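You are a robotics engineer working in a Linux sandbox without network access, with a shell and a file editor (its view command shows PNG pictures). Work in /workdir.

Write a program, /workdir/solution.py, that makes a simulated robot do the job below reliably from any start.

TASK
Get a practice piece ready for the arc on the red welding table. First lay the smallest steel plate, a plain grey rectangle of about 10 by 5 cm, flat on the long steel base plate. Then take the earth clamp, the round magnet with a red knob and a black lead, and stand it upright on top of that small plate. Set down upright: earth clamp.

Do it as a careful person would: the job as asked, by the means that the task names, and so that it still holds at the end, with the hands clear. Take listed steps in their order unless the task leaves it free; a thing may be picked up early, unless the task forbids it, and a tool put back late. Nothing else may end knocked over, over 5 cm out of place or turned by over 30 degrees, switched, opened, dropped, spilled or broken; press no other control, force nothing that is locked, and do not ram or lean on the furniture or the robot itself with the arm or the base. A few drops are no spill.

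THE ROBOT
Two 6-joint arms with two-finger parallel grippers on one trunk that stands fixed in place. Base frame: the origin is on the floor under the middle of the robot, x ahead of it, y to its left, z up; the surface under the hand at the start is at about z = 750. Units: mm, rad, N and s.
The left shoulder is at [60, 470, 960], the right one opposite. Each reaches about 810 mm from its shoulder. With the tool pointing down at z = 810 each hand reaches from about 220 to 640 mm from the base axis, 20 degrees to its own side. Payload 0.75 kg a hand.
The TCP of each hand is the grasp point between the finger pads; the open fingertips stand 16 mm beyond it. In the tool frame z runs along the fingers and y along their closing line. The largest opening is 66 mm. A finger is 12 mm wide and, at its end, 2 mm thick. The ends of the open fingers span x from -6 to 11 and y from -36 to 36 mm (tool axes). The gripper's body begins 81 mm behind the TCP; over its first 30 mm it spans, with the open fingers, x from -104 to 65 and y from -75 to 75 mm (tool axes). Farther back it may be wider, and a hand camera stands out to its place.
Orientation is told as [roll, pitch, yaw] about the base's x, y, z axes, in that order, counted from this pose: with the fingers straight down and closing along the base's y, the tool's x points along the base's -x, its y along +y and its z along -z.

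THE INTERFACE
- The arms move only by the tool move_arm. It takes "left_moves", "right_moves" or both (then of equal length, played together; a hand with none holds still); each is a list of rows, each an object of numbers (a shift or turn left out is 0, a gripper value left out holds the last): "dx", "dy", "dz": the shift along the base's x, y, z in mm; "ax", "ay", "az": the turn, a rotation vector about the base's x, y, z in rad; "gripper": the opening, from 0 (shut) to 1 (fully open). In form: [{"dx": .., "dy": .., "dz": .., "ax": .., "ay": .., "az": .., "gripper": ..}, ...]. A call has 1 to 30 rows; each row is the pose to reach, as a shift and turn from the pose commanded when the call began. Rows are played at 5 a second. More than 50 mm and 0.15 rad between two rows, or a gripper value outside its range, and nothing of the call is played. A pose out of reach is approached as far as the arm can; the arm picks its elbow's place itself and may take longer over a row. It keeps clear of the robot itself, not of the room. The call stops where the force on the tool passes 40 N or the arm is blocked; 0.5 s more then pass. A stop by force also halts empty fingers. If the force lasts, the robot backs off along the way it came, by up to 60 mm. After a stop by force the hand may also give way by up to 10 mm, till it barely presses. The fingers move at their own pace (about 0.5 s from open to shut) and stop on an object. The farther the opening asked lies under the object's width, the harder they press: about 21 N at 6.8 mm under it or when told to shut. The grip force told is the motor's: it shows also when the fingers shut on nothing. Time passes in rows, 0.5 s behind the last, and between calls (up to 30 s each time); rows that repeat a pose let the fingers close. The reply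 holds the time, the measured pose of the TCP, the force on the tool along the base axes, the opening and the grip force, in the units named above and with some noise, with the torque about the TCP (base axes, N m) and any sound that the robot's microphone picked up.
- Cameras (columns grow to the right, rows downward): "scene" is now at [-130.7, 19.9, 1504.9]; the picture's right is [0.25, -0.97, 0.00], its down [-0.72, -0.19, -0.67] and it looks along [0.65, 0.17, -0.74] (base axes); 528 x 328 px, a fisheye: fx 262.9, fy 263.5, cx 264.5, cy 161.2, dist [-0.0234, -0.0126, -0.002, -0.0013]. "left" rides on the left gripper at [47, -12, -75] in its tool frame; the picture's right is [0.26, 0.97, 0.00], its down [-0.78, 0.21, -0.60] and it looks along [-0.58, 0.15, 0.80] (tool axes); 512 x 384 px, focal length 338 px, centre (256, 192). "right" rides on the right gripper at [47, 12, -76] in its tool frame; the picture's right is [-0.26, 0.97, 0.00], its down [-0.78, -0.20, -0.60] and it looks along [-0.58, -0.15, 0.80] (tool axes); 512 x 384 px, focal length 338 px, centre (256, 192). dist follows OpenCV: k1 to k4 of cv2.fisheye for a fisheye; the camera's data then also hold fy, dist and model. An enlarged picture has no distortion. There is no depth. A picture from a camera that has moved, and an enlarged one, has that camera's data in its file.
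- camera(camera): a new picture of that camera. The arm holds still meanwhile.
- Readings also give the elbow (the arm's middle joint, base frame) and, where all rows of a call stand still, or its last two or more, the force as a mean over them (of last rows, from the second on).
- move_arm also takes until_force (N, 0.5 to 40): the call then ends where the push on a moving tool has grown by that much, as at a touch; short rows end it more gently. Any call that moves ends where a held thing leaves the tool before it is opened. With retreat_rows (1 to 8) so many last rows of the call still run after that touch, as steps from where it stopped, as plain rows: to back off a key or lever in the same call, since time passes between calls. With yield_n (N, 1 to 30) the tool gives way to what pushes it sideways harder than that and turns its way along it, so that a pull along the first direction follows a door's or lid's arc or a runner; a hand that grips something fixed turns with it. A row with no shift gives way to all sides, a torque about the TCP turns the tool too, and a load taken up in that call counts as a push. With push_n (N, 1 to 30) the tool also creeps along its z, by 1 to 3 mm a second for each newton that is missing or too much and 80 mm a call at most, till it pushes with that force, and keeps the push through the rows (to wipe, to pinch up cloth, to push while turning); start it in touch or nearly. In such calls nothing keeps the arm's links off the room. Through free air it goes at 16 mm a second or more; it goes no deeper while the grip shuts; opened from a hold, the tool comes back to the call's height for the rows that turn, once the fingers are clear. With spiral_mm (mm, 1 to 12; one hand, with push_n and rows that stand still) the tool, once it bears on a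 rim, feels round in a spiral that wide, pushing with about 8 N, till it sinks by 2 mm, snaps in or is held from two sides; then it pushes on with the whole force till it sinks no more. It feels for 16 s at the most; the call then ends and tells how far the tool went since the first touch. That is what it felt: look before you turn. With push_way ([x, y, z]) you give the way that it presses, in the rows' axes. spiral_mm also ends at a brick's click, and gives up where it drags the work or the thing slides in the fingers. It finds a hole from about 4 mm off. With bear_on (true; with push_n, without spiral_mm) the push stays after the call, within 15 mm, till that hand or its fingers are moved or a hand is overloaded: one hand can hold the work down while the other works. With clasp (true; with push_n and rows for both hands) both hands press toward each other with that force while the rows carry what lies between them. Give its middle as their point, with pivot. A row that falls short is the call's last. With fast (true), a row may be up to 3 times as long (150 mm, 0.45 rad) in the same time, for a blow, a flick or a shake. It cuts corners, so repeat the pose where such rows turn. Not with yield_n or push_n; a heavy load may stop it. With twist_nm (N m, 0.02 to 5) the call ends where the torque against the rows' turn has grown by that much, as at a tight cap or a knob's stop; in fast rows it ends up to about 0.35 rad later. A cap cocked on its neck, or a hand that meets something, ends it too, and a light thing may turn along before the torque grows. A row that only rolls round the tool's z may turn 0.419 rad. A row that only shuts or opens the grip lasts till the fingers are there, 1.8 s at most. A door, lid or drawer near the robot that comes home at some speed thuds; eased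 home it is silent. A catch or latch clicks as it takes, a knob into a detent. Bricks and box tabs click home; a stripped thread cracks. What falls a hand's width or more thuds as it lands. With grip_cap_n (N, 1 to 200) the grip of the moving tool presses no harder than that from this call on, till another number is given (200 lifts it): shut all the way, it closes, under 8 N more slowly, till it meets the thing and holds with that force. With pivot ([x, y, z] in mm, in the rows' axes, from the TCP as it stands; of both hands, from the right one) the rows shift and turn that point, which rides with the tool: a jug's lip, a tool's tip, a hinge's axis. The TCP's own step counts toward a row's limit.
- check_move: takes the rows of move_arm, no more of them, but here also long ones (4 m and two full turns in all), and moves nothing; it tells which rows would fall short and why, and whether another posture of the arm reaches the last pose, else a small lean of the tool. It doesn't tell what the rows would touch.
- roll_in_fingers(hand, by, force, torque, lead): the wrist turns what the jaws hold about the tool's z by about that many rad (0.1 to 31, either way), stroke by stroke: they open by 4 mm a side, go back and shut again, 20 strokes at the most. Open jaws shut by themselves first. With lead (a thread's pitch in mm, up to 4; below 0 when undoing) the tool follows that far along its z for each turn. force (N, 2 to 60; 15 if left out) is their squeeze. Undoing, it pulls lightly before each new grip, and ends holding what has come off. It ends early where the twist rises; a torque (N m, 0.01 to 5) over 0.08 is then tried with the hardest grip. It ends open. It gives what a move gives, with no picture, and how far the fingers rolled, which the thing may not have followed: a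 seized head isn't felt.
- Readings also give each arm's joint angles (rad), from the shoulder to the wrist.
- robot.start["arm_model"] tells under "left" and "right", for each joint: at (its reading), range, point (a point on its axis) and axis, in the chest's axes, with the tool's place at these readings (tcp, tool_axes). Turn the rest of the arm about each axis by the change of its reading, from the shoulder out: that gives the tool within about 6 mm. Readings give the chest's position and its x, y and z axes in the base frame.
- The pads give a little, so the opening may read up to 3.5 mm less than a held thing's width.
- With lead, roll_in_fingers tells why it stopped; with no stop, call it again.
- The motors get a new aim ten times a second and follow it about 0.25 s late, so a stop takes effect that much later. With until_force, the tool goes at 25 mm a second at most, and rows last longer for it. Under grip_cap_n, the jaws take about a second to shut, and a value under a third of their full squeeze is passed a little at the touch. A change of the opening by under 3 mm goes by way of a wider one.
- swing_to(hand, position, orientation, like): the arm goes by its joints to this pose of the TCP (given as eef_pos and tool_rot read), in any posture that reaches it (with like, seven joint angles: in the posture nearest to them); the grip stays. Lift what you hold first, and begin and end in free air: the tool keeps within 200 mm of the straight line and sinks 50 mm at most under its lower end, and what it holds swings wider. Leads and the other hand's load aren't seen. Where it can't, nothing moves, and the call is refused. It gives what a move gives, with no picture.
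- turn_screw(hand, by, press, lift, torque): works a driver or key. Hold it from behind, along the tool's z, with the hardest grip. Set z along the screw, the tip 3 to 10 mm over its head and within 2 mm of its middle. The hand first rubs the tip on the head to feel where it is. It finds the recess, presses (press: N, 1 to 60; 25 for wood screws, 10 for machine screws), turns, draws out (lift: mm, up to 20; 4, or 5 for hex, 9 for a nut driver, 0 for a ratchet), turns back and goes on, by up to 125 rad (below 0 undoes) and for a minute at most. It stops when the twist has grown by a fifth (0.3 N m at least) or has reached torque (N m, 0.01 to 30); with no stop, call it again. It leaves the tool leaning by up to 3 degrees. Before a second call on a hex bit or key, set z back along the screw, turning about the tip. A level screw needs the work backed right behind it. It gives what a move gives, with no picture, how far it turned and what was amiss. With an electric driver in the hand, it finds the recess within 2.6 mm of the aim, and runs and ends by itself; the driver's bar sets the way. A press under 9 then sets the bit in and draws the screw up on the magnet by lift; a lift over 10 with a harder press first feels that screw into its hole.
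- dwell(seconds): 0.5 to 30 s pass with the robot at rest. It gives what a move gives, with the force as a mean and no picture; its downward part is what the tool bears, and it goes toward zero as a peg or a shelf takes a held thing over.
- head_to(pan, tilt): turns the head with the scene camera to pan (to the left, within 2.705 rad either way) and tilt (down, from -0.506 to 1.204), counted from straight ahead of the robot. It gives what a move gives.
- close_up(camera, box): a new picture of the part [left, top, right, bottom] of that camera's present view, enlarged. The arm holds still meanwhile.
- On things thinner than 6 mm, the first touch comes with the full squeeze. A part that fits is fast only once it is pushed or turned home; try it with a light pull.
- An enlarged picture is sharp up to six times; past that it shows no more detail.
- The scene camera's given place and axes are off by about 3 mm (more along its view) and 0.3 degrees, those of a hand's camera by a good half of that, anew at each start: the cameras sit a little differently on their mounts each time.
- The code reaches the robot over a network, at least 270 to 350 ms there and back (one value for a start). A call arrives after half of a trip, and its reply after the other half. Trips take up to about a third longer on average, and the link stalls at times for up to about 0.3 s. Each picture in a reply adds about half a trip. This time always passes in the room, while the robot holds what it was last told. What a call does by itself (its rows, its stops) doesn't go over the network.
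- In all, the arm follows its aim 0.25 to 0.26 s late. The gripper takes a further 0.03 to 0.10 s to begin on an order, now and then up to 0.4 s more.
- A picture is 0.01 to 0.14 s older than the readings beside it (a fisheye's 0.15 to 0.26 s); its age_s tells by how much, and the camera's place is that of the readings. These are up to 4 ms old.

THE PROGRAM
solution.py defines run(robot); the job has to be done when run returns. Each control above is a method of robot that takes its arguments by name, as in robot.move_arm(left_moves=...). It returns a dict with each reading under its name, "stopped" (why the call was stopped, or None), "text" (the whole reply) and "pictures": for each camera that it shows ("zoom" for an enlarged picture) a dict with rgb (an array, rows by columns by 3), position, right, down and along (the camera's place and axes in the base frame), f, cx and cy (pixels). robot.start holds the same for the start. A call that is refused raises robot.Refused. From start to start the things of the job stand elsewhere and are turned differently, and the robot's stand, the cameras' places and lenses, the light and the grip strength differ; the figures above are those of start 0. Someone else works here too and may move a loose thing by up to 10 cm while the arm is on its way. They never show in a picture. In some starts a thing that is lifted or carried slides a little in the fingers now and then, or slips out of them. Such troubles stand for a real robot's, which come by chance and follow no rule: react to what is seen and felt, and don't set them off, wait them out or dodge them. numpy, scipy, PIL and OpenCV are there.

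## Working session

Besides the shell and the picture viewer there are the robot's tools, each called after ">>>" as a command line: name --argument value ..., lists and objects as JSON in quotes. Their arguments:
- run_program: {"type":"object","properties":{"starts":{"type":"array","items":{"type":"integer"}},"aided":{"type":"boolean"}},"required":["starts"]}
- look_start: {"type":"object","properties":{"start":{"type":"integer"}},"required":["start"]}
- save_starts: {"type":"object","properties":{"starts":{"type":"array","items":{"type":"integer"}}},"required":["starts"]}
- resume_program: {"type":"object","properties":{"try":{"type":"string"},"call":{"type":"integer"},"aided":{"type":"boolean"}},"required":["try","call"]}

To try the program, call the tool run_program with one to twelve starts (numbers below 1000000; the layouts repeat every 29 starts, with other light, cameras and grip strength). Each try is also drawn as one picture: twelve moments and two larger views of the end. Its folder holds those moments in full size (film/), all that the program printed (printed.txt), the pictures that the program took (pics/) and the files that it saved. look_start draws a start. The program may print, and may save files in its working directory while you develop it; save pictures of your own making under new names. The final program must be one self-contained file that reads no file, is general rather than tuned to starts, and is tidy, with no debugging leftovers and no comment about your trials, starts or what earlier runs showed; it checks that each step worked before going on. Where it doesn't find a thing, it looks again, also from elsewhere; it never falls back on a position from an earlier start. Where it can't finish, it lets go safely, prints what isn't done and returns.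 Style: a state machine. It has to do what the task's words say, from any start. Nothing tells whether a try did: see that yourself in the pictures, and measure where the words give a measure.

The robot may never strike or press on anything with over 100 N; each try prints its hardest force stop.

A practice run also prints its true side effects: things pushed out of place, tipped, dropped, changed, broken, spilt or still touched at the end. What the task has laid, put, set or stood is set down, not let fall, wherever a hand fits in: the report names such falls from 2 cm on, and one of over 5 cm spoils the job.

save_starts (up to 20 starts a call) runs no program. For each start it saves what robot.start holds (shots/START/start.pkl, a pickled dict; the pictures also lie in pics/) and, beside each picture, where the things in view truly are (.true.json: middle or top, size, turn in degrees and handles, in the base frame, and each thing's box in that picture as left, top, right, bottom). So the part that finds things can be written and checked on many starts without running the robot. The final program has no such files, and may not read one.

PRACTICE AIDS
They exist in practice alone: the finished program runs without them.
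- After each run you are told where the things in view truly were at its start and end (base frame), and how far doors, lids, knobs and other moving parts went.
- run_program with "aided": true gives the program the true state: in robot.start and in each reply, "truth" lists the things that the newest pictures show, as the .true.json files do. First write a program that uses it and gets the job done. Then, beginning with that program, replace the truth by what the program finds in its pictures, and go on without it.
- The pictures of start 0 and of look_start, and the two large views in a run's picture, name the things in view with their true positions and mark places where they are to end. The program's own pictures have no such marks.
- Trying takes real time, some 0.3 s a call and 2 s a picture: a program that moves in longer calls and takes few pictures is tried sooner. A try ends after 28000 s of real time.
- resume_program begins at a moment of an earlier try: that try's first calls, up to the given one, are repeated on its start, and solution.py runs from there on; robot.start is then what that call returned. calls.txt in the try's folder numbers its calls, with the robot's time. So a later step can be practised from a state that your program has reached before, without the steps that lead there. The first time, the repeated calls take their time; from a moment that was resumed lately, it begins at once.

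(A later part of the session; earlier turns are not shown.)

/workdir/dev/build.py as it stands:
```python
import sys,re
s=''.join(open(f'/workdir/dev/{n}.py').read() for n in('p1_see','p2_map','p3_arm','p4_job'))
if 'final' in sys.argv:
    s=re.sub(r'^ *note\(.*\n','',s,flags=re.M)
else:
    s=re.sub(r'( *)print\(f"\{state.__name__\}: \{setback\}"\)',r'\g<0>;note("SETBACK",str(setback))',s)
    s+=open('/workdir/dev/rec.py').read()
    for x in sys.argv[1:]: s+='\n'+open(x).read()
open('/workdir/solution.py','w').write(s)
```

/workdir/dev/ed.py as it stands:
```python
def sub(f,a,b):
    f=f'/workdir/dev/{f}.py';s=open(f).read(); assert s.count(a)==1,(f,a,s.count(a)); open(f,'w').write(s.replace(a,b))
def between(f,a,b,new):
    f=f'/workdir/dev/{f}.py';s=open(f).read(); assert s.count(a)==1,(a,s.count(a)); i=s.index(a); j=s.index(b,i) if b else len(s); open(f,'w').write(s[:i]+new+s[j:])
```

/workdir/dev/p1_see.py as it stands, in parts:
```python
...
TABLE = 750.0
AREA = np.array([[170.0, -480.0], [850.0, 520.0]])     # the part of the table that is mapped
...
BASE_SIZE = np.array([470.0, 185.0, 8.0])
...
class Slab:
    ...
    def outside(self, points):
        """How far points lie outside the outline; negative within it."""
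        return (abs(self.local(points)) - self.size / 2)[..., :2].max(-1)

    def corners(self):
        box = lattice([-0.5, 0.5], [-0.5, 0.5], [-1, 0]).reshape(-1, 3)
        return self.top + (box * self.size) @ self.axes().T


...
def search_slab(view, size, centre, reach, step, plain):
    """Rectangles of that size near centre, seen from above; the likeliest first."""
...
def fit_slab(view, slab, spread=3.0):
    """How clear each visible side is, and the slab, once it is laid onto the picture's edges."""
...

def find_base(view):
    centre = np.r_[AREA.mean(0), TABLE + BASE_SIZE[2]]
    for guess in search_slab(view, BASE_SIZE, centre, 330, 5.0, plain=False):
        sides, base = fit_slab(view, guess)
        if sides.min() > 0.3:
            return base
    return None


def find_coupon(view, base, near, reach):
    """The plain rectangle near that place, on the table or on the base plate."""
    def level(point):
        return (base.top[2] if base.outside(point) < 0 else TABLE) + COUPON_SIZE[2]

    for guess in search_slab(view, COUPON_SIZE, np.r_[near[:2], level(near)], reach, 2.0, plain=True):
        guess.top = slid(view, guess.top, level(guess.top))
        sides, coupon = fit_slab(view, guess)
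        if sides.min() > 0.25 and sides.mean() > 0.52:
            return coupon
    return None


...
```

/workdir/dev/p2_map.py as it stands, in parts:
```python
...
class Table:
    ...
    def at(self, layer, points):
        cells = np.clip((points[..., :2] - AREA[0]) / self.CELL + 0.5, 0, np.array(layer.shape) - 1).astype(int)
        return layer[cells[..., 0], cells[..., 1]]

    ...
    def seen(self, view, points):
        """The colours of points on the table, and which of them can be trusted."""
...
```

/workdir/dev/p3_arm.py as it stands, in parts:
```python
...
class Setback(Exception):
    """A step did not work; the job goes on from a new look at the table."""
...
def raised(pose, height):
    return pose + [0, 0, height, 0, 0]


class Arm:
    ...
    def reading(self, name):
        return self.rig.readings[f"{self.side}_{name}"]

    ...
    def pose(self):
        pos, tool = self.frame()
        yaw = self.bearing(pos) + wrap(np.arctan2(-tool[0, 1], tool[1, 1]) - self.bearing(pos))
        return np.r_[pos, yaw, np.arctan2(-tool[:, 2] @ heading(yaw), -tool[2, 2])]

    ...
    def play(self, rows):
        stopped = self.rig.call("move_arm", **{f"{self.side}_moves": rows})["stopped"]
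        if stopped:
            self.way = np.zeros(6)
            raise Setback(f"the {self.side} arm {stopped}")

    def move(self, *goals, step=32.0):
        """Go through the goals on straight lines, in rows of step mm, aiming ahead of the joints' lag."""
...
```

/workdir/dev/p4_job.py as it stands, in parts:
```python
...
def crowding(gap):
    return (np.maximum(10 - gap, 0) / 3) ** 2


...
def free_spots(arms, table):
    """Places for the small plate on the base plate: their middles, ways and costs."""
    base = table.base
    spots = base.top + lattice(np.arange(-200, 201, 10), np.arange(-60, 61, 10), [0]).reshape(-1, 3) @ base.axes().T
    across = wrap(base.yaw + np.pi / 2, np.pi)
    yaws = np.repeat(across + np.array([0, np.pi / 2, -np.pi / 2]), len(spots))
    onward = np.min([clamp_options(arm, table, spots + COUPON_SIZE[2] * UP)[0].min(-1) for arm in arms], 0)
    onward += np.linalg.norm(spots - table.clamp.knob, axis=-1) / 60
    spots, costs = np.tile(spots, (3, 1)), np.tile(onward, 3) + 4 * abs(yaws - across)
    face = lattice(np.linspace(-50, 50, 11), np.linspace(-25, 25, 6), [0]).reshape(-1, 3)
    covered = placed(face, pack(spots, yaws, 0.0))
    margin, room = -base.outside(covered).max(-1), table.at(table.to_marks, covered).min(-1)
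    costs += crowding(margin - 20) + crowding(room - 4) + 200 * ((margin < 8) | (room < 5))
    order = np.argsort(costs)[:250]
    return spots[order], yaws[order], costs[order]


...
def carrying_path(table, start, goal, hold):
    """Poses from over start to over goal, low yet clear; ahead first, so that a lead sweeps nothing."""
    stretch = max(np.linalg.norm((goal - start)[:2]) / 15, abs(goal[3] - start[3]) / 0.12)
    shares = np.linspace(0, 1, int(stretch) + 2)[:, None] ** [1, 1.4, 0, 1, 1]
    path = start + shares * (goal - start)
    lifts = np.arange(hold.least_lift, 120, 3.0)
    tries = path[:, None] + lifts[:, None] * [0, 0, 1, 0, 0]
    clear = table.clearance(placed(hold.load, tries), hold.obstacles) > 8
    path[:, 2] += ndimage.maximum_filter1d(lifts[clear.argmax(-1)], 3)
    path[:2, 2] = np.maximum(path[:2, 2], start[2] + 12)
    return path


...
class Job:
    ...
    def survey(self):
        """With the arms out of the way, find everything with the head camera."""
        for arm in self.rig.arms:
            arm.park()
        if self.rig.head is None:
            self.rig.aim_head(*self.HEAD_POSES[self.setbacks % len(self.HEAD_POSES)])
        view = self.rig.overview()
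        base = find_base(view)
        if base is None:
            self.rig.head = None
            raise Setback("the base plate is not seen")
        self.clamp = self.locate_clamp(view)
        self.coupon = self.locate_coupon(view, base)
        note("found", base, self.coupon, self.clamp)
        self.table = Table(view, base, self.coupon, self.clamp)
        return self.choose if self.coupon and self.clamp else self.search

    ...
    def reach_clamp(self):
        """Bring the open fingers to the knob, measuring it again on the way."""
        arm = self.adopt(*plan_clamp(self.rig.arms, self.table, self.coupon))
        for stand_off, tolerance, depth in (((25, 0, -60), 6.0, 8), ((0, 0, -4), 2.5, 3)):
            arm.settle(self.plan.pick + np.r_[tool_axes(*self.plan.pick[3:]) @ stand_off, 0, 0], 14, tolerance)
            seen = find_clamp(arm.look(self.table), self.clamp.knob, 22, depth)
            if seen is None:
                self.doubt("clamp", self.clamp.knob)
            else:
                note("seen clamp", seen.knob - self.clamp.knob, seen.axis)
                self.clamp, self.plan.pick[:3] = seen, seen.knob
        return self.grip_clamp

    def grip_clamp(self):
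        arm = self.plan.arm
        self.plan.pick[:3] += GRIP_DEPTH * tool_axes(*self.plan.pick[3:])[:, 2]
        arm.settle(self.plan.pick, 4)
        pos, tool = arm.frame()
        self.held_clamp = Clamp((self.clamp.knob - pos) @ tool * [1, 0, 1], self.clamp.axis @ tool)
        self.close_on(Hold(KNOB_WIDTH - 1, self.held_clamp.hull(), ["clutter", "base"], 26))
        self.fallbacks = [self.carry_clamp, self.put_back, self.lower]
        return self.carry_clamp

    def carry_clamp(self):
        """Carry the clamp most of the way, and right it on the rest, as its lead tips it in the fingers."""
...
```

```bash
cd /workdir; awk '/test drop/{f=1} f&&/state grip_clamp/{g=1} g{print; if(c++>14) exit}' runs/013_start1020/trace.txt | cut -c1-130; echo; awk '/test drop/{f=1} f' runs/013_start1018/trace.txt | grep -v "sides\|parts\|spot\|reg" | cut -c1-130 | sed -n '8,48p'
```

```text
    state grip_clamp
#79 t=136.4 l n=3 [404.02 47.67 799.68 0.  0. ] F [-3.9, 2.5, 2.4] w 66.0  
#80 t=137.7 l n=2 [406.21 45.03 802.66 -0. -0. ] F [-14.3, 18.5, 2.0] w 66.0  
#81 t=139.0 l n=2 [404.14 47.04 799.48 0.  0. ] F [-2.1, 2.6, 0.8] w 66.0  
#82 t=140.3 l n=2 [403.92 47.61 799.56 -0.  0.01] F [-4.6, 6.0, -2.2] w 66.0  
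#83 t=141.6 l n=2 [406.3 45.36 800.47 -0. -0. ] F [11.3, -15.7, -2.8] w 66.0  
#84 t=143.4 l n=4 [406.62 47.65 800.62 0. -0. ] F [-8.8, 11.7, -1.0] w 28.3  
    state carry_clamp
    path [26. 26. 26. 26. 26. 26. 26. 26.]
#85 t=146.1 l n=9 [401.55 53.13 800.88 -0.  0.03] F [12.9, -17.7, 5.0] w 28.4 stopped in row 9 (left hand): the force on the tool 
    SETBACK the left arm stopped in row 9 (left hand): the force on the tool passed its limit at 41 N (the readings are from after
    state recover
    state carry_clamp
    path [26. 26. 26. 26. 26. 26. 26. 26.]
#86 t=147.9 l n=9 [401.33 53.26 800.98 -0.  0.02] F [-2.3, 3.5, -1.0] w 28.4 stopped in row 5 (left hand): the force on the tool p
    SETBACK the left arm stopped in row 5 (left hand): the force on the tool passed its limit at 40 N (the readings are from after

#72 close_up scene 
#73 close_up scene 
#74 close_up scene 
    under [0.51 0.51 0.51 0.51 0.51 0.58]
    found slab([563.12 -39.16 758. ] 90.1) slab([549.85 137.63 764. ] 0.1) clamp([511.25 88.97 802.01] [ 0.07 -0.13 0.99])
    state choose
    stands [-49.21 -43.35 0. ] 755.55 8.67
    state reach_clamp
    plan 5.21 left [511.25 88.97 802.01 -0.6 -0.3 ] [549.85 137.63 811. -0.23 -0.3 ]
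#75 t=131.9 l n=13 [455.26 137.94 923.34 -0.59 0.01] F [-19.4, 16.6, -5.4] w 66.1  
#76 t=134.2 l n=7 [472.74 113.81 846.74 -0.61 -0.28] F [8.0, -7.0, 4.0] w 66.1  
#77 t=135.5 l n=2 [475.28 112.33 848.33 -0.6 -0.3 ] F [-5.5, 4.2, -5.7] w 66.1  
#78 camera left 
    seen clamp [-5.72 -1.49 4.87] [ 0.06 -0.15 0.99]
#79 t=139.1 l n=5 [505.64 86.46 816.04 -0.6 -0.32] F [-18.7, 15.8, 1.9] w 66.1  
#80 t=140.4 l n=2 [504.39 88.13 810.37 -0.6 -0.3 ] F [-18.8, 16.2, 2.0] w 66.1  
#81 camera left 
    seen clamp [-0.43 -0.1 -0.04] [ 0.05 -0.14 0.99]
    state grip_clamp
#82 t=143.2 l n=3 [504.83 88.03 804.79 -0.6 -0.3 ] F [-16.9, 14.6, 4.3] w 66.1  
#83 t=144.4 l n=2 [506.14 87.13 804.19 -0.6 -0.3 ] F [-18.1, 15.5, 2.8] w 66.1  
#84 t=146.3 l n=4 [506.85 86.31 804.5 -0.6 -0.3 ] F [-6.3, 4.4, 5.2] w 28.8  
    state carry_clamp
    path [29. 29. 29. 29. 29.]
#85 t=149.0 l n=9 [502.47 91.63 812.72 -0.59 -0.25] F [-1.1, 3.0, -16.4] w 28.7  
#86 t=151.2 l n=7 [508.88 84.64 839.6 -0.6 -0.29] F [7.0, -6.9, -13.0] w 28.7  
#87 t=153.3 l n=6 [515.2 134.4 843.65 -0.26 -0.31] F [22.3, -20.4, -10.5] w 28.7  
#88 camera left 
    held 0.53 [ 0.96 -1.47 -1.45] [-0.4 -0.13 -0.91] [510.43 141.82 798.57]
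#89 t=157.5 l n=5 [540.81 131.46 846.56 -0.22 -0.44] F [5.0, -4.3, 1.6] w 28.7  
    state aim_clamp
#90 camera left 
    held 0.57 [ 0.94 -1.15 -1.6 ] [-0.4 -0.12 -0.91] [541.43 135.25 800.91]
#91 close_up scene 
    under [0.05 0.05 0.06 0.16 0.16 0.44]
    coupon under clamp [-33.05 27.82 0. ]
    state stand_clamp
#92 t=163.3 l n=8 [516.77 164.2 813.42 -0.23 -0.4 ] F [21.2, -16.9, -12.4] w 28.7  
#93 t=164.6 l n=2 [516.98 164.21 813.72 -0.24 -0.4 ] F [14.8, -12.1, -10.7] w 28.7  
#94 t=165.9 l n=2 [516.98 164.13 813.32 -0.24 -0.4 ] F [15.8, -11.9, -10.3] w 28.7  
#95 t=167.2 l n=2 [517.29 163.93 813.62 -0.24 -0.41] F [12.5, -10.7, -8.3] w 28.7  
```

```bash
cd /workdir; cat > solution.py <<'P'
import numpy as np
def run(robot):
    def mv(tag,rows,**k):
        o=robot.move_arm(left_moves=rows,**k)
        print(tag,o['left_eef_pos'],o['left_tool_rot'],'F',o['left_force'],'T',o['left_wrist_torque'],'w',o['left_gripper_width'],(o['stopped'] or '')[:70])
        return o
    print('arm_model' in robot.start)
    mv('rest',[{}]*2)
    for i in range(8):
        o=mv('roll',[{'ax':-0.04,'dz':1},{'ax':-0.08,'dz':2},{'ax':-0.08,'dz':2}],pivot=[0,24,-44])
        if o['stopped']: break
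    for i in range(5):
        o=mv('up',[{'dz':3},{'dz':6},{'dz':6}])
        if o['stopped']: break
P
```

```text
(no output)
```

>>> resume_program --try "013_start1020" --call 84

```text
start 1020: the program ran to its end; ended at 155 s after 8 calls; force stops 1, the hardest at 40 N; side effects: earth clamp is still touched; picture: runs/014_start1020/film.png
truly, at the start (base frame, mm): steel coupon middle [292.0, 289.0, 753.0], turned -68.0 degrees; steel base plate middle [467.0, 59.0, 754.0], turned -90.0 degrees; magnetic earth clamp middle [259.0, 59.0, 808.0], turned -90.0 degrees; gas nozzle middle [423.0, 371.0, 762.0], turned -40.0 degrees; sanding block middle [251.0, 50.0, 765.0], turned -90.0 degrees; thin test plate middle [502.0, -48.0, 769.0], turned -95.0 degrees; thick test plate middle [498.0, -53.0, 762.0], turned -87.0 degrees; welded test plate middle [518.0, -55.0, 774.0], turned -52.0 degrees; torch trigger middle [596.0, 401.0, 766.0], slid to -0.0 (shut 0.0, open 5.0); welding torch middle [576.0, 390.0, 765.0], turned -40.0 degrees
truly, at the end (base frame, mm): steel coupon middle [451.0, 147.0, 761.0], turned 0.0 degrees; steel base plate middle [463.0, 63.0, 754.0], turned -91.0 degrees; magnetic earth clamp middle [413.0, 55.0, 787.0], turned -61.0 degrees; thin test plate middle [497.0, -44.0, 769.0], turned -96.0 degrees; thick test plate middle [493.0, -49.0, 762.0], turned -88.0 degrees; welded test plate middle [513.0, -52.0, 774.0], turned -53.0 degrees; sanding block middle [251.0, 49.0, 765.0], turned -90.0 degrees; gas nozzle middle [423.0, 371.0, 762.0], turned -40.0 degrees; torch trigger middle [596.0, 401.0, 766.0], slid to -0.0 (shut 0.0, open 5.0); tacked steel tee middle [650.0, -400.0, 778.0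], turned -90.0 degrees; welding torch middle [576.0, 390.0, 765.0], turned -40.0 degrees
truly, parts that move: torch trigger slides from 0 (shut) to 5 (open) mm: -0 at the start, -0 to -0 on the way, -0 at the end
True
rest [407.0, 42.7, 801.2] [0.034, -0.03, -0.058] F [-8.1, 11.7, -0.7] T [-0.27, -0.39, -0.06] w 28.8 
roll [406.4, 43.0, 799.5] [-0.042, -0.037, -0.053] F [19.5, -24.5, -1.6] T [0.68, 0.12, 0.05] w 28.2 
roll [405.6, 42.6, 798.0] [-0.127, -0.04, -0.042] F [-7.6, 8.6, -0.6] T [0.03, 0.04, 0.04] w 27.9 stopped in row 3 (left hand): the force on the tool passed its limit a
up [405.5, 42.6, 798.1] [-0.124, -0.038, -0.042] F [-7.7, 10.5, -5.7] T [-0.72, -0.31, 0.05] w 27.9 
up [405.1, 43.0, 798.2] [-0.12, -0.035, -0.042] F [-5.9, 7.1, -11.5] T [-0.66, -0.31, 0.07] w 27.9 
up [403.9, 44.7, 798.2] [-0.11, -0.028, -0.042] F [-4.8, 4.4, -13.4] T [-0.66, -0.41, 0.05] w 28.1 
up [402.4, 46.2, 798.4] [-0.099, -0.019, -0.044] F [-4.5, 4.2, -16.6] T [-0.6, -0.43, 0.06] w 28.2 
up [401.0, 47.8, 798.7] [-0.091, -0.012, -0.045] F [0.6, -1.2, -20.5] T [-0.54, -0.45, 0.02] w 28.2
```

```bash
cd /workdir; cat > solution.py <<'P'
import numpy as np
def run(robot):
    def mv(tag,rows,**k):
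        o=robot.move_arm(left_moves=rows,**k)
        print(tag,o['left_eef_pos'],o['left_tool_rot'],'F',o['left_force'],'w',o['left_gripper_width'],(o['stopped'] or '')[:70])
        return o
    o=mv('rest',[{}]*2);p0=np.array(o['left_eef_pos'])
    for i in range(16):
        f=np.array(o['left_force']);d=np.clip(f[:2]*0.1,-1.5,1.5)
        o=mv('up',[{'dz':2.5,'dx':d[0],'dy':d[1]},{'dz':5,'dx':d[0],'dy':d[1]},{'dz':5,'dx':d[0],'dy':d[1]}])
        if o['stopped'] or o['left_eef_pos'][2]>p0[2]+20: break
P
```

```text
(no output)
```

>>> resume_program --try "013_start1020" --call 84

```text
start 1020: the program ran to its end; ended at 161 s after 12 calls; force stops 1, the hardest at 44 N; side effects: earth clamp is still touched; picture: runs/015_start1020/film.png
truly, at the start (base frame, mm): steel coupon middle [292.0, 289.0, 753.0], turned -68.0 degrees; steel base plate middle [467.0, 59.0, 754.0], turned -90.0 degrees; magnetic earth clamp middle [259.0, 59.0, 808.0], turned -90.0 degrees; gas nozzle middle [423.0, 371.0, 762.0], turned -40.0 degrees; sanding block middle [251.0, 50.0, 765.0], turned -90.0 degrees; thin test plate middle [502.0, -48.0, 769.0], turned -95.0 degrees; thick test plate middle [498.0, -53.0, 762.0], turned -87.0 degrees; welded test plate middle [518.0, -55.0, 774.0], turned -52.0 degrees; torch trigger middle [596.0, 401.0, 766.0], slid to -0.0 (shut 0.0, open 5.0); welding torch middle [576.0, 390.0, 765.0], turned -40.0 degrees
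truly, at the end (base frame, mm): steel coupon middle [447.0, 152.0, 761.0], turned -1.0 degrees; steel base plate middle [458.0, 68.0, 754.0], turned -92.0 degrees; magnetic earth clamp middle [408.0, 61.0, 787.0], turned -62.0 degrees; thin test plate middle [490.0, -40.0, 769.0], turned -97.0 degrees; thick test plate middle [486.0, -45.0, 762.0], turned -89.0 degrees; sanding block middle [251.0, 49.0, 765.0], turned -90.0 degrees; welded test plate middle [506.0, -47.0, 774.0], turned -54.0 degrees; gas nozzle middle [423.0, 371.0, 762.0], turned -40.0 degrees; tacked steel tee middle [650.0, -400.0, 778.0], turned -90.0 degrees; welding torch middle [576.0, 390.0, 765.0], turned -40.0 degrees
truly, parts that move: torch trigger slides from 0 (shut) to 5 (open) mm: -0 at the start, -0 to -0 on the way, -0 at the end
rest [407.0, 42.7, 801.2] [0.034, -0.03, -0.058] F [-8.1, 11.7, -0.7] w 28.8 
up [406.9, 42.8, 801.2] [0.034, -0.03, -0.058] F [-0.2, 2.5, -4.2] w 28.8 
up [406.8, 42.9, 801.3] [0.034, -0.028, -0.058] F [-2.5, 4.9, -11.7] w 28.8 
up [406.7, 42.9, 801.3] [0.035, -0.026, -0.057] F [15.3, -19.5, -11.4] w 28.8 
up [405.7, 43.8, 801.2] [0.04, -0.023, -0.057] F [-3.1, 6.4, -19.8] w 28.8 
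up [404.3, 45.6, 801.1] [0.049, -0.014, -0.059] F [-0.3, 1.9, -21.3] w 28.8 
up [403.4, 46.6, 801.6] [0.054, -0.009, -0.059] F [-2.6, 3.6, -24.6] w 28.9 
up [401.8, 48.7, 801.5] [0.064, 0.0, -0.061] F [-3.7, 5.6, -27.7] w 28.9 
up [400.8, 49.5, 801.6] [0.07, 0.005, -0.061] F [1.9, -2.4, -28.6] w 28.9 
up [398.8, 51.8, 801.9] [0.082, 0.017, -0.063] F [-10.5, 13.7, -34.0] w 28.9 
up [398.8, 51.8, 801.9] [0.084, 0.017, -0.061] F [7.1, -7.3, -32.2] w 28.9 
up [397.6, 54.5, 801.9] [0.094, 0.026, -0.063] F [13.2, -16.2, 3.5] w 28.8 stopped in row 3 (left hand): the force on the tool passed its limit a
```

```bash
cd /workdir; python3 - <<'P'
exec(open('/workdir/dev/ed.py').read())
sub('p4_job','''    """Poses from over start to over goal, low yet clear; ahead first, so that a lead sweeps nothing."""
    stretch = max(np.linalg.norm((goal - start)[:2]) / 15, abs(goal[3] - start[3]) / 0.12)
    shares = np.linspace(0, 1, int(stretch) + 2)[:, None] ** [1, 1.4, 0, 1, 1]
    path = start + shares * (goal - start)
''','''    """Poses from over start to over goal, low yet clear; sideways early, to keep the magnet off bare steel."""
    stretch = max(np.linalg.norm((goal - start)[:2]) / 13, abs(goal[3] - start[3]) / 0.12)
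    path = start + np.minimum(np.linspace(0, [1, 1.4, 1, 1, 1], int(stretch) + 2), 1) * (goal - start)
    path[:, 2] = goal[2]
''')
sub('p4_job','''    margin, room = -base.outside(covered).max(-1), table.at(table.to_marks, covered).min(-1)
    costs += crowding(margin - 20) + crowding(room - 4) + 200 * ((margin < 8) | (room < 5))
''','''    margin, far_margin = (-base.outside(covered + [ahead, 0, 0]).max(-1) for ahead in (0, 18))
    room = table.at(table.to_marks, covered).min(-1)
    costs += crowding(far_margin - 20) + crowding(room - 4) + 200 * ((margin < 8) | (room < 5))
    costs += (covered[..., 0].min(-1) - base.corners()[:, 0].min()) / 12
''')
sub('p4_job','''        self.fallbacks = [self.carry_clamp, self.put_back, self.lower]
        return self.carry_clamp

''','''        return self.lift_clamp

    def lift_clamp(self):
        """Lift the clamp, but don't drag the plate that its magnet may cling to."""
        arm = self.plan.arm
        start = arm.pose()[2]
        self.fallbacks = [self.lower]
        while arm.pose()[2] < start + 4:
            arm.play([{"dz": 3.0}, {"dz": 6.0}])
            if arm.reading("force")[2] < -24:
                raise Setback("the clamp clings to the steel under it")
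        self.fallbacks = [self.carry_clamp, self.put_back, self.lower]
        return self.carry_clamp

''')
P
grep -n "def choose" -A18 dev/p4_job.py; grep -h -A3 "state carry_clamp" runs/010_*/trace.txt | grep "^#" | cut -c1-100 | head -12
```

```text
220:    def choose(self):
221-        """Judge how far the job has come, and choose the next step."""
222-        coupon, clamp = self.coupon, self.clamp
223-        foot = slid(self.table.view, clamp.foot(), coupon.top[2])
224-        note("stands", coupon.local(foot), clamp.foot()[2], np.degrees(clamp.tilt()))
225-        stood = coupon.outside(foot) < -4 and abs(clamp.foot()[2] - coupon.top[2]) < 16 and clamp.tilt() < 0.2
226-        in_place = self.laid is not None and np.linalg.norm(coupon.top - self.laid.top) < 22
227-        overhang = self.table.base.outside(coupon.corners()).max()
228-        laid = overhang < 10 if stood else overhang < 0 and in_place
229-        self.steps_done = int(laid) + int(laid and stood)
230-        self.laid = coupon if laid else None
231-        self.attempts += 1
232-        if stood or self.attempts > self.PATIENCE:
233-            return None
234-        return self.reach_clamp if laid else self.reach_coupon
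235-
236-    # The small plate
237-
238-    def reach_coupon(self):
#64 t=109.5 l n=5 [346.55 13.24 825.5 -0.4 -0.18] F [1.3, 0.4, -11.9] w 29.0  
#65 t=111.2 l n=4 [347.52 9.61 836.59 -0.4 -0.19] F [3.7, -3.5, -10.7] w 29.0  
#63 t=104.6 r n=4 [ 347.58 -140.94 833.66 0.2 -0.49] F [-0.1, -1.6, -4.4] w 31.0  
#64 t=106.1 r n=3 [ 347.8 -139.51 837.99 0.19 -0.5 ] F [7.1, 10.2, -9.5] w 31.0  
#60 t=98.0 l n=4 [298.1 9.88 828.14 -0.  0.01] F [-3.0, 6.7, -8.6] w 29.4  
#61 t=99.5 l n=3 [298.59 8.4 830.03 -0.  0.01] F [0.1, 2.1, -12.4] w 29.4  
#61 t=102.1 l n=4 [245.57 63.14 825.99 -0.  0. ] F [0.6, 0.5, -12.1] w 28.4  
#62 t=103.8 l n=4 [245.92 60.22 836.91 0.  0. ] F [7.7, -14.4, -10.2] w 28.4  
#125 t=211.9 l n=4 [294.79 65.89 826.59 -0.  0.01] F [-2.0, 2.5, -11.9] w 29.3  
#126 t=213.5 l n=4 [295.49 63.55 834.05 0.  0.01] F [0.4, 1.3, -14.3] w 29.3  
#134 t=229.5 l n=4 [479.9 249.07 844.43 0.38 -0.01] F [-4.9, 4.1, -9.2] w 29.3  
#135 t=230.9 l n=3 [481.07 248.7 848.34 0.38 -0.01] F [4.7, -2.7, -7.6] w 29.3  
```

```bash
cd /workdir; python3 - <<'P'
exec(open('/workdir/dev/ed.py').read())
between('p4_job','        start = arm.pose()[2]\n','        self.fallbacks = [self.carry_clamp','''        self.fallbacks = [self.lower]
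        for _ in range(6):
            arm.move(raised(arm.pose(), 8), step=4)
            if arm.reading("force")[2] < -24:
                raise Setback("the clamp clings to the steel under it")
            if arm.pose()[2] > self.plan.pick[2] + 4:
                break
''')
sub('p4_job','''        self.attempts += 1
        if stood or self.attempts > self.PATIENCE:
''','''        self.attempts += 1 if self.table.base.outside(foot) > 0 else self.PATIENCE // 3
        if stood or self.attempts > self.PATIENCE:
''')
sub('p4_job','''        if seen is None:
            print("aim_clamp: the small plate is no longer where it was")
''','''        if seen is None or np.linalg.norm(seen.top - self.coupon.top) > 20:
            print("aim_clamp: the small plate is no longer where it was")
''')
sub('p4_job','''        base = find_base(view)
''','''        base = find_base(view, self.table and self.table.base)
''')
between('p1_see','def find_base','def find_coupon','''def find_base(view, earlier):
    """The base plate; where it was seen earlier, one side may be hidden."""
    if earlier:
        sides, base = fit_slab(view, earlier)
        if np.sort(sides)[-3:].min() > 0.4:
            return base
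    centre = np.r_[AREA.mean(0), TABLE + BASE_SIZE[2]]
    for guess in search_slab(view, BASE_SIZE, centre, 330, 5.0, plain=False):
        sides, base = fit_slab(view, guess)
        if sides.min() > 0.3:
            return base
    return None


''')
P
sed -n '/def lift_clamp/,/def stand_clamp/p' dev/p4_job.py; sed -n '/^def free_spots/,/^def plan_coupon/p' dev/p4_job.py; python3 dev/build.py; python3 -c "import ast;ast.parse(open('solution.py').read())"; grep -c "test drop" solution.py
```

```text
    def lift_clamp(self):
        """Lift the clamp, but don't drag the plate that its magnet may cling to."""
        arm = self.plan.arm
        self.fallbacks = [self.lower]
        for _ in range(6):
            arm.move(raised(arm.pose(), 8), step=4)
            if arm.reading("force")[2] < -24:
                raise Setback("the clamp clings to the steel under it")
            if arm.pose()[2] > self.plan.pick[2] + 4:
                break
        self.fallbacks = [self.carry_clamp, self.put_back, self.lower]
        return self.carry_clamp

    def carry_clamp(self):
        """Carry the clamp most of the way, and right it on the rest, as its lead tips it in the fingers."""
        arm = self.plan.arm
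        self.carry(arm.short_of(self.plan.place, 32, self.coupon.yaw))
        self.measure_held_clamp()
        self.plan.place = self.standing_pose(0.4)
        arm.move(raised(arm.short_of(self.plan.place, 10, self.coupon.yaw), 20), step=8)
        return self.aim_clamp

    def aim_clamp(self):
        """Measure the clamp and the small plate once more, just before they meet."""
        arm = self.plan.arm
        self.measure_held_clamp()
        pos, tool = arm.frame()
        view = arm.cover(self.rig.zoom(square(self.coupon.top, 90))).without(pos + self.held_clamp.hull() @ tool.T)
        seen = confirm_coupon(view, self.coupon)
        if seen is None or np.linalg.norm(seen.top - self.coupon.top) > 20:
            print("aim_clamp: the small plate is no longer where it was")
            return self.put_back
        note("coupon under clamp", seen.top - self.coupon.top)
        self.coupon = self.laid = seen
        self.plan.place = self.standing_pose(0.03)
        if (tool_axes(*self.plan.place[3:]) @ self.held_clamp.axis)[2] < np.cos(0.14):
            raise Setback("the clamp has tipped in the fingers")
        return self.stand_clamp

    def stand_clamp(self):
def free_spots(arms, table):
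    """Places for the small plate on the base plate: their middles, ways and costs."""
    base = table.base
    spots = base.top + lattice(np.arange(-200, 201, 10), np.arange(-60, 61, 10), [0]).reshape(-1, 3) @ base.axes().T
    across = wrap(base.yaw + np.pi / 2, np.pi)
    yaws = np.repeat(across + np.array([0, np.pi / 2, -np.pi / 2]), len(spots))
    onward = np.min([clamp_options(arm, table, spots + COUPON_SIZE[2] * UP)[0].min(-1) for arm in arms], 0)
    onward += np.linalg.norm(spots - table.clamp.knob, axis=-1) / 60
    spots, costs = np.tile(spots, (3, 1)), np.tile(onward, 3) + 4 * abs(yaws - across)
    face = lattice(np.linspace(-50, 50, 11), np.linspace(-25, 25, 6), [0]).reshape(-1, 3)
    covered = placed(face, pack(spots, yaws, 0.0))
    margin, far_margin = (-base.outside(covered + [ahead, 0, 0]).max(-1) for ahead in (0, 18))
    room = table.at(table.to_marks, covered).min(-1)
    costs += crowding(far_margin - 20) + crowding(room - 4) + 200 * ((margin < 8) | (room < 5))
    costs += (covered[..., 0].min(-1) - base.corners()[:, 0].min()) / 12
    order = np.argsort(costs)[:250]
    return spots[order], yaws[order], costs[order]


def plan_coupon(arms, table, coupon):
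0
```

>>> run_program --starts '[1023,1024,1025,1026,1027,1028,1029,1030,1031,1032,1033,1034]'

```text
start 1023: the program ran to its end; ended at 148 s after 87 calls; force stops 0; side effects: none; picture: runs/016_start1023/film.png
truly, at the start (base frame, mm): steel coupon middle [297.0, 177.0, 753.0], turned 8.0 degrees; steel base plate middle [517.0, -41.0, 754.0], turned -90.0 degrees; magnetic earth clamp middle [309.0, -41.0, 808.0], turned -90.0 degrees; gas nozzle middle [473.0, 271.0, 762.0], turned -40.0 degrees; sanding block middle [301.0, -50.0, 765.0], turned -90.0 degrees; torch trigger middle [646.0, 301.0, 766.0], slid to -0.0 (shut 0.0, open 5.0); welding torch middle [626.0, 290.0, 765.0], turned -40.0 degrees; thin test plate middle [552.0, -148.0, 769.0], turned -95.0 degrees; thick test plate middle [548.0, -153.0, 762.0], turned -87.0 degrees; welded test plate middle [568.0, -155.0, 774.0], turned -52.0 degrees
truly, at the end (base frame, mm): steel coupon middle [488.0, 133.0, 761.0], turned 0.0 degrees; steel base plate middle [517.0, -41.0, 754.0], turned -90.0 degrees; magnetic earth clamp middle [499.0, 140.0, 792.0], turned -68.0 degrees; gas nozzle middle [473.0, 271.0, 762.0], turned -40.0 degrees; torch trigger middle [646.0, 301.0, 766.0], slid to -0.0 (shut 0.0, open 5.0); welding torch middle [626.0, 290.0, 765.0], turned -40.0 degrees; tacked steel tee middle [700.0, -500.0, 778.0], turned -90.0 degrees
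truly, parts that move: torch trigger slides from 0 (shut) to 5 (open) mm: -0 at the start, -0 to -0 on the way, -0 at the end
Done.

start 1024: the program ran to its end; ended at 153 s after 87 calls; force stops 0; side effects: none; picture: runs/016_start1024/film.png
truly, at the start (base frame, mm): steel coupon middle [360.0, 94.0, 753.0], turned 58.0 degrees; steel base plate middle [517.0, -41.0, 754.0], turned -90.0 degrees; magnetic earth clamp middle [309.0, -41.0, 808.0], turned -90.0 degrees; sanding block middle [301.0, -50.0, 765.0], turned -90.0 degrees; thin test plate middle [552.0, -148.0, 769.0], turned -95.0 degrees; thick test plate middle [548.0, -153.0, 762.0], turned -87.0 degrees; welded test plate middle [568.0, -155.0, 774.0], turned -52.0 degrees; gas nozzle middle [473.0, 271.0, 762.0], turned -40.0 degrees; torch trigger middle [646.0, 301.0, 766.0], slid to -0.0 (shut 0.0, open 5.0); welding torch middle [626.0, 290.0, 765.0], turned -40.0 degrees
truly, at the end (base frame, mm): steel coupon middle [486.0, 141.0, 761.0], turned 0.0 degrees; steel base plate middle [517.0, -41.0, 754.0], turned -90.0 degrees; magnetic earth clamp middle [499.0, 147.0, 792.0], turned -69.0 degrees; gas nozzle middle [473.0, 271.0, 762.0], turned -40.0 degrees; torch trigger middle [646.0, 301.0, 766.0], slid to -0.0 (shut 0.0, open 5.0); welding torch middle [626.0, 290.0, 765.0], turned -40.0 degrees
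truly, parts that move: torch trigger slides from 0 (shut) to 5 (open) mm: -0 at the start, -0 to -0 on the way, -0 at the end
Done.

start 1025: the program ran to its end; ended at 150 s after 92 calls; force stops 0; side effects: none; picture: runs/016_start1025/film.png
truly, at the start (base frame, mm): steel coupon middle [296.0, 169.0, 753.0], turned 174.0 degrees; steel base plate middle [517.0, -41.0, 754.0], turned -90.0 degrees; magnetic earth clamp middle [309.0, -41.0, 808.0], turned -90.0 degrees; sanding block middle [301.0, -50.0, 765.0], turned -90.0 degrees; gas nozzle middle [473.0, 271.0, 762.0], turned -40.0 degrees; thin test plate middle [552.0, -148.0, 769.0], turned -95.0 degrees; thick test plate middle [548.0, -153.0, 762.0], turned -87.0 degrees; welded test plate middle [568.0, -155.0, 774.0], turned -52.0 degrees; torch trigger middle [646.0, 301.0, 766.0], slid to -0.0 (shut 0.0, open 5.0); welding torch middle [626.0, 290.0, 765.0], turned -40.0 degrees
truly, at the end (base frame, mm): steel coupon middle [484.0, 139.0, 761.0], turned -180.0 degrees; steel base plate middle [517.0, -41.0, 754.0], turned -90.0 degrees; magnetic earth clamp middle [496.0, 145.0, 792.0], turned -77.0 degrees; gas nozzle middle [473.0, 271.0, 762.0], turned -40.0 degrees; torch trigger middle [646.0, 301.0, 766.0], slid to -0.0 (shut 0.0, open 5.0); welding torch middle [626.0, 290.0, 765.0], turned -40.0 degrees; tacked steel tee middle [700.0, -500.0, 778.0], turned -90.0 degrees
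truly, parts that move: torch trigger slides from 0 (shut) to 5 (open) mm: -0 at the start, -0 to -0 on the way, -0 at the end
Done.

start 1026: the program ran to its end; ended at 147 s after 87 calls; force stops 0; side effects: none; picture: runs/016_start1026/film.png
truly, at the start (base frame, mm): steel coupon middle [243.0, 280.0, 753.0], turned 60.0 degrees; steel base plate middle [467.0, 9.0, 754.0], turned -90.0 degrees; magnetic earth clamp middle [259.0, 9.0, 808.0], turned -90.0 degrees; gas nozzle middle [423.0, 321.0, 762.0], turned -40.0 degrees; sanding block middle [251.0, 0.0, 765.0], turned -90.0 degrees; torch trigger middle [596.0, 351.0, 766.0], slid to -0.0 (shut 0.0, open 5.0); thin test plate middle [502.0, -98.0, 769.0], turned -95.0 degrees; thick test plate middle [498.0, -103.0, 762.0], turned -87.0 degrees; welded test plate middle [518.0, -105.0, 774.0], turned -52.0 degrees; welding torch middle [576.0, 340.0, 765.0], turned -40.0 degrees
truly, at the end (base frame, mm): steel coupon middle [445.0, 104.0, 761.0], turned 0.0 degrees; steel base plate middle [467.0, 9.0, 754.0], turned -90.0 degrees; magnetic earth clamp middle [456.0, 110.0, 792.0], turned -69.0 degrees; gas nozzle middle [423.0, 321.0, 762.0], turned -40.0 degrees; welding torch middle [576.0, 340.0, 765.0], turned -40.0 degrees; tacked steel tee middle [650.0, -450.0, 778.0], turned -90.0 degrees
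truly, parts that move: torch trigger slides from 0 (shut) to 5 (open) mm: -0 at the start, -0 to -0 on the way, -0 at the end
Done.

start 1027: the program ran to its end; ended at 157 s after 90 calls; force stops 0; side effects: none; picture: runs/016_start1027/film.png
truly, at the start (base frame, mm): steel coupon middle [307.0, 216.0, 753.0], turned -97.0 degrees; steel base plate middle [517.0, -41.0, 754.0], turned -90.0 degrees; magnetic earth clamp middle [309.0, -41.0, 808.0], turned -90.0 degrees; sanding block middle [301.0, -50.0, 765.0], turned -90.0 degrees; gas nozzle middle [473.0, 271.0, 762.0], turned -40.0 degrees; thin test plate middle [552.0, -148.0, 769.0], turned -95.0 degrees; thick test plate middle [548.0, -153.0, 762.0], turned -87.0 degrees; welded test plate middle [568.0, -155.0, 774.0], turned -52.0 degrees; torch trigger middle [646.0, 301.0, 766.0], slid to -0.0 (shut 0.0, open 5.0); welding torch middle [626.0, 290.0, 765.0], turned -40.0 degrees
truly, at the end (base frame, mm): steel coupon middle [499.0, 140.0, 761.0], turned 0.0 degrees; steel base plate middle [517.0, -41.0, 754.0], turned -90.0 degrees; magnetic earth clamp middle [516.0, 143.0, 792.0], turned -70.0 degrees; gas nozzle middle [473.0, 271.0, 762.0], turned -40.0 degrees; torch trigger middle [646.0, 301.0, 766.0], slid to -0.0 (shut 0.0, open 5.0); welding torch middle [626.0, 290.0, 765.0], turned -40.0 degrees; tacked steel tee middle [700.0, -500.0, 778.0], turned -90.0 degrees
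truly, parts that move: torch trigger slides from 0 (shut) to 5 (open) mm: -0 at the start, -0 to -0 on the way, -0 at the end
Done.

start 1028: the program ran to its end; ended at 144 s after 92 calls; force stops 0; side effects: none; picture: runs/016_start1028/film.png
truly, at the start (base frame, mm): steel coupon middle [270.0, 213.0, 753.0], turned 107.0 degrees; steel base plate middle [517.0, 59.0, 754.0], turned -90.0 degrees; magnetic earth clamp middle [309.0, 59.0, 808.0], turned -90.0 degrees; sanding block middle [301.0, 50.0, 765.0], turned -90.0 degrees; gas nozzle middle [473.0, 371.0, 762.0], turned -40.0 degrees; thin test plate middle [552.0, -48.0, 769.0], turned -95.0 degrees; thick test plate middle [548.0, -53.0, 762.0], turned -87.0 degrees; welded test plate middle [568.0, -55.0, 774.0], turned -52.0 degrees; torch trigger middle [646.0, 401.0, 766.0], slid to -0.0 (shut 0.0, open 5.0); welding torch middle [626.0, 390.0, 765.0], turned -40.0 degrees
truly, at the end (base frame, mm): steel coupon middle [483.0, 138.0, 761.0], turned 180.0 degrees; steel base plate middle [517.0, 59.0, 754.0], turned -90.0 degrees; magnetic earth clamp middle [498.0, 141.0, 792.0], turned -68.0 degrees; gas nozzle middle [473.0, 371.0, 762.0], turned -40.0 degrees; welding torch middle [626.0, 390.0, 765.0], turned -40.0 degrees
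truly, parts that move: torch trigger slides from 0 (shut) to 5 (open) mm: -0 at the start, -0 to -0 on the way, -0 at the end
Done.

start 1029: the program ran to its end; ended at 146 s after 89 calls; force stops 0; side effects: none; picture: runs/016_start1029/film.png
truly, at the start (base frame, mm): steel coupon middle [271.0, 241.0, 753.0], turned -13.0 degrees; steel base plate middle [467.0, -41.0, 754.0], turned -90.0 degrees; magnetic earth clamp middle [259.0, -41.0, 808.0], turned -90.0 degrees; gas nozzle middle [423.0, 271.0, 762.0], turned -40.0 degrees; thin test plate middle [502.0, -148.0, 769.0], turned -95.0 degrees; thick test plate middle [498.0, -153.0, 762.0], turned -87.0 degrees; welded test plate middle [518.0, -155.0, 774.0], turned -52.0 degrees; torch trigger middle [596.0, 301.0, 766.0], slid to -0.0 (shut 0.0, open 5.0); sanding block middle [251.0, -50.0, 765.0], turned -90.0 degrees; welding torch middle [576.0, 290.0, 765.0], turned -40.0 degrees
truly, at the end (base frame, mm): steel coupon middle [440.0, 137.0, 761.0], turned 0.0 degrees; steel base plate middle [467.0, -41.0, 754.0], turned -90.0 degrees; magnetic earth clamp middle [457.0, 139.0, 792.0], turned -69.0 degrees; gas nozzle middle [423.0, 271.0, 762.0], turned -40.0 degrees; welding torch middle [576.0, 290.0, 765.0], turned -40.0 degrees; torch trigger middle [596.0, 301.0, 766.0], slid to -0.0 (shut 0.0, open 5.0); tacked steel tee middle [650.0, -500.0, 778.0], turned -90.0 degrees; thick test plate middle [498.0, -153.0, 762.0], turned -87.0 degrees; welded test plate middle [518.0, -155.0, 774.0], turned -52.0 degrees; thin test plate middle [502.0, -148.0, 769.0], turned -95.0 degrees
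truly, parts that move: torch trigger slides from 0 (shut) to 5 (open) mm: -0 at the start, -0 to -0 on the way, -0 at the end
Done.

start 1030: the program ran to its end; ended at 186 s after 109 calls; force stops 0; side effects: none; picture: runs/016_start1030/film.png
truly, at the start (base frame, mm): steel coupon middle [365.0, 163.0, 753.0], turned 76.0 degrees; steel base plate middle [567.0, 9.0, 754.0], turned -90.0 degrees; magnetic earth clamp middle [359.0, 9.0, 808.0], turned -90.0 degrees; sanding block middle [351.0, 0.0, 765.0], turned -90.0 degrees; thin test plate middle [602.0, -98.0, 769.0], turned -95.0 degrees; gas nozzle middle [523.0, 321.0, 762.0], turned -40.0 degrees; thick test plate middle [598.0, -103.0, 762.0], turned -87.0 degrees; welded test plate middle [618.0, -105.0, 774.0], turned -52.0 degrees; torch trigger middle [696.0, 351.0, 766.0], slid to -0.0 (shut 0.0, open 5.0); welding torch middle [676.0, 340.0, 765.0], turned -40.0 degrees
truly, at the end (base frame, mm): steel coupon middle [544.0, 196.0, 761.0], turned -172.0 degrees; steel base plate middle [567.0, 9.0, 754.0], turned -90.0 degrees; magnetic earth clamp middle [557.0, 198.0, 792.0], turned -79.0 degrees; gas nozzle middle [523.0, 321.0, 762.0], turned -40.0 degrees
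truly, parts that move: torch trigger slides from 0 (shut) to 5 (open) mm: -0 at the start, -0 to -0 on the way, -0 at the end
carry_clamp: what was held has slipped
Done.

start 1031: the program ran to its end; ended at 146 s after 86 calls; force stops 0; side effects: none; picture: runs/016_start1031/film.png
truly, at the start (base frame, mm): steel coupon middle [298.0, 113.0, 753.0], turned 76.0 degrees; steel base plate middle [567.0, -141.0, 754.0], turned -90.0 degrees; magnetic earth clamp middle [359.0, -141.0, 808.0], turned -90.0 degrees; sanding block middle [351.0, -150.0, 765.0], turned -90.0 degrees; gas nozzle middle [523.0, 171.0, 762.0], turned -40.0 degrees; thin test plate middle [602.0, -248.0, 769.0], turned -95.0 degrees; thick test plate middle [598.0, -253.0, 762.0], turned -87.0 degrees; welded test plate middle [618.0, -255.0, 774.0], turned -52.0 degrees; torch trigger middle [696.0, 201.0, 766.0], slid to -0.0 (shut 0.0, open 5.0); welding torch middle [676.0, 190.0, 765.0], turned -40.0 degrees
truly, at the end (base frame, mm): steel coupon middle [544.0, -59.0, 761.0], turned 1.0 degrees; steel base plate middle [567.0, -141.0, 754.0], turned -90.0 degrees; magnetic earth clamp middle [554.0, -57.0, 793.0], turned -69.0 degrees; sanding block middle [351.0, -150.0, 765.0], turned -90.0 degrees; thick test plate middle [598.0, -253.0, 762.0], turned -87.0 degrees; thin test plate middle [602.0, -248.0, 769.0], turned -95.0 degrees; welded test plate middle [618.0, -255.0, 774.0], turned -52.0 degrees; gas nozzle middle [523.0, 171.0, 762.0], turned -40.0 degrees
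truly, parts that move: torch trigger slides from 0 (shut) to 5 (open) mm: -0 at the start, -0 to -0 on the way, -0 at the end
Done.

start 1032: the program ran to its end; ended at 152 s after 93 calls; force stops 0; side effects: none; picture: runs/016_start1032/film.png
truly, at the start (base frame, mm): steel coupon middle [239.0, 254.0, 753.0], turned 44.0 degrees; steel base plate middle [517.0, 9.0, 754.0], turned -90.0 degrees; magnetic earth clamp middle [309.0, 9.0, 808.0], turned -90.0 degrees; gas nozzle middle [473.0, 321.0, 762.0], turned -40.0 degrees; sanding block middle [301.0, 0.0, 765.0], turned -90.0 degrees; thin test plate middle [552.0, -98.0, 769.0], turned -95.0 degrees; thick test plate middle [548.0, -103.0, 762.0], turned -87.0 degrees; welded test plate middle [568.0, -105.0, 774.0], turned -52.0 degrees; torch trigger middle [646.0, 351.0, 766.0], slid to -0.0 (shut 0.0, open 5.0); welding torch middle [626.0, 340.0, 765.0], turned -40.0 degrees
truly, at the end (base frame, mm): steel coupon middle [486.0, 181.0, 761.0], turned -1.0 degrees; steel base plate middle [517.0, 9.0, 754.0], turned -90.0 degrees; magnetic earth clamp middle [498.0, 188.0, 792.0], turned -68.0 degrees; gas nozzle middle [473.0, 321.0, 762.0], turned -40.0 degrees; torch trigger middle [646.0, 351.0, 766.0], slid to -0.0 (shut 0.0, open 5.0); welding torch middle [626.0, 340.0, 765.0], turned -40.0 degrees; tacked steel tee middle [700.0, -450.0, 778.0], turned -90.0 degrees
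truly, parts that move: torch trigger slides from 0 (shut) to 5 (open) mm: -0 at the start, -0 to -0 on the way, -0 at the end
Done.

start 1033: the program ran to its end; ended at 178 s after 113 calls; force stops 0; side effects: none; picture: runs/016_start1033/film.png
truly, at the start (base frame, mm): steel coupon middle [249.0, 314.0, 753.0], turned 106.0 degrees; steel base plate middle [467.0, 59.0, 754.0], turned -90.0 degrees; magnetic earth clamp middle [259.0, 59.0, 808.0], turned -90.0 degrees; sanding block middle [251.0, 50.0, 765.0], turned -90.0 degrees; thin test plate middle [502.0, -48.0, 769.0], turned -95.0 degrees; thick test plate middle [498.0, -53.0, 762.0], turned -87.0 degrees; welded test plate middle [518.0, -55.0, 774.0], turned -52.0 degrees; gas nozzle middle [423.0, 371.0, 762.0], turned -40.0 degrees; torch trigger middle [596.0, 401.0, 766.0], slid to -0.0 (shut 0.0, open 5.0); welding torch middle [576.0, 390.0, 765.0], turned -40.0 degrees
truly, at the end (base frame, mm): steel coupon middle [440.0, 132.0, 761.0], turned -180.0 degrees; steel base plate middle [467.0, 59.0, 754.0], turned -90.0 degrees; magnetic earth clamp middle [453.0, 138.0, 792.0], turned -68.0 degrees; gas nozzle middle [423.0, 371.0, 762.0], turned -40.0 degrees; welding torch middle [576.0, 390.0, 765.0], turned -40.0 degrees; tacked steel tee middle [650.0, -400.0, 778.0], turned -90.0 degrees
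truly, parts that move: torch trigger slides from 0 (shut) to 5 (open) mm: -0 at the start, -0 to -0 on the way, -0 at the end
carry_coupon: the left arm stopped in row 7 (left hand): the held thing left the tool; the commanded pose is now the measured one
Done.

start 1034: the program ran to its end; ended at 151 s after 93 calls; force stops 0; side effects: none; picture: runs/016_start1034/film.png
truly, at the start (base frame, mm): steel coupon middle [353.0, 155.0, 753.0], turned 175.0 degrees; steel base plate middle [517.0, 59.0, 754.0], turned -90.0 degrees; magnetic earth clamp middle [309.0, 59.0, 808.0], turned -90.0 degrees; thin test plate middle [552.0, -48.0, 769.0], turned -95.0 degrees; thick test plate middle [548.0, -53.0, 762.0], turned -87.0 degrees; welded test plate middle [568.0, -55.0, 774.0], turned -52.0 degrees; gas nozzle middle [473.0, 371.0, 762.0], turned -40.0 degrees; sanding block middle [301.0, 50.0, 765.0], turned -90.0 degrees; torch trigger middle [646.0, 401.0, 766.0], slid to -0.0 (shut 0.0, open 5.0); welding torch middle [626.0, 390.0, 765.0], turned -40.0 degrees
truly, at the end (base frame, mm): steel coupon middle [487.0, 233.0, 761.0], turned 179.0 degrees; steel base plate middle [517.0, 59.0, 754.0], turned -90.0 degrees; magnetic earth clamp middle [499.0, 237.0, 792.0], turned -67.0 degrees; gas nozzle middle [473.0, 371.0, 762.0], turned -40.0 degrees; torch trigger middle [646.0, 401.0, 766.0], slid to -0.0 (shut 0.0, open 5.0); welding torch middle [626.0, 390.0, 765.0], turned -40.0 degrees
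truly, parts that move: torch trigger slides from 0 (shut) to 5 (open) mm: -0 at the start, -0 to -0 on the way, -0 at the end
Done.
```

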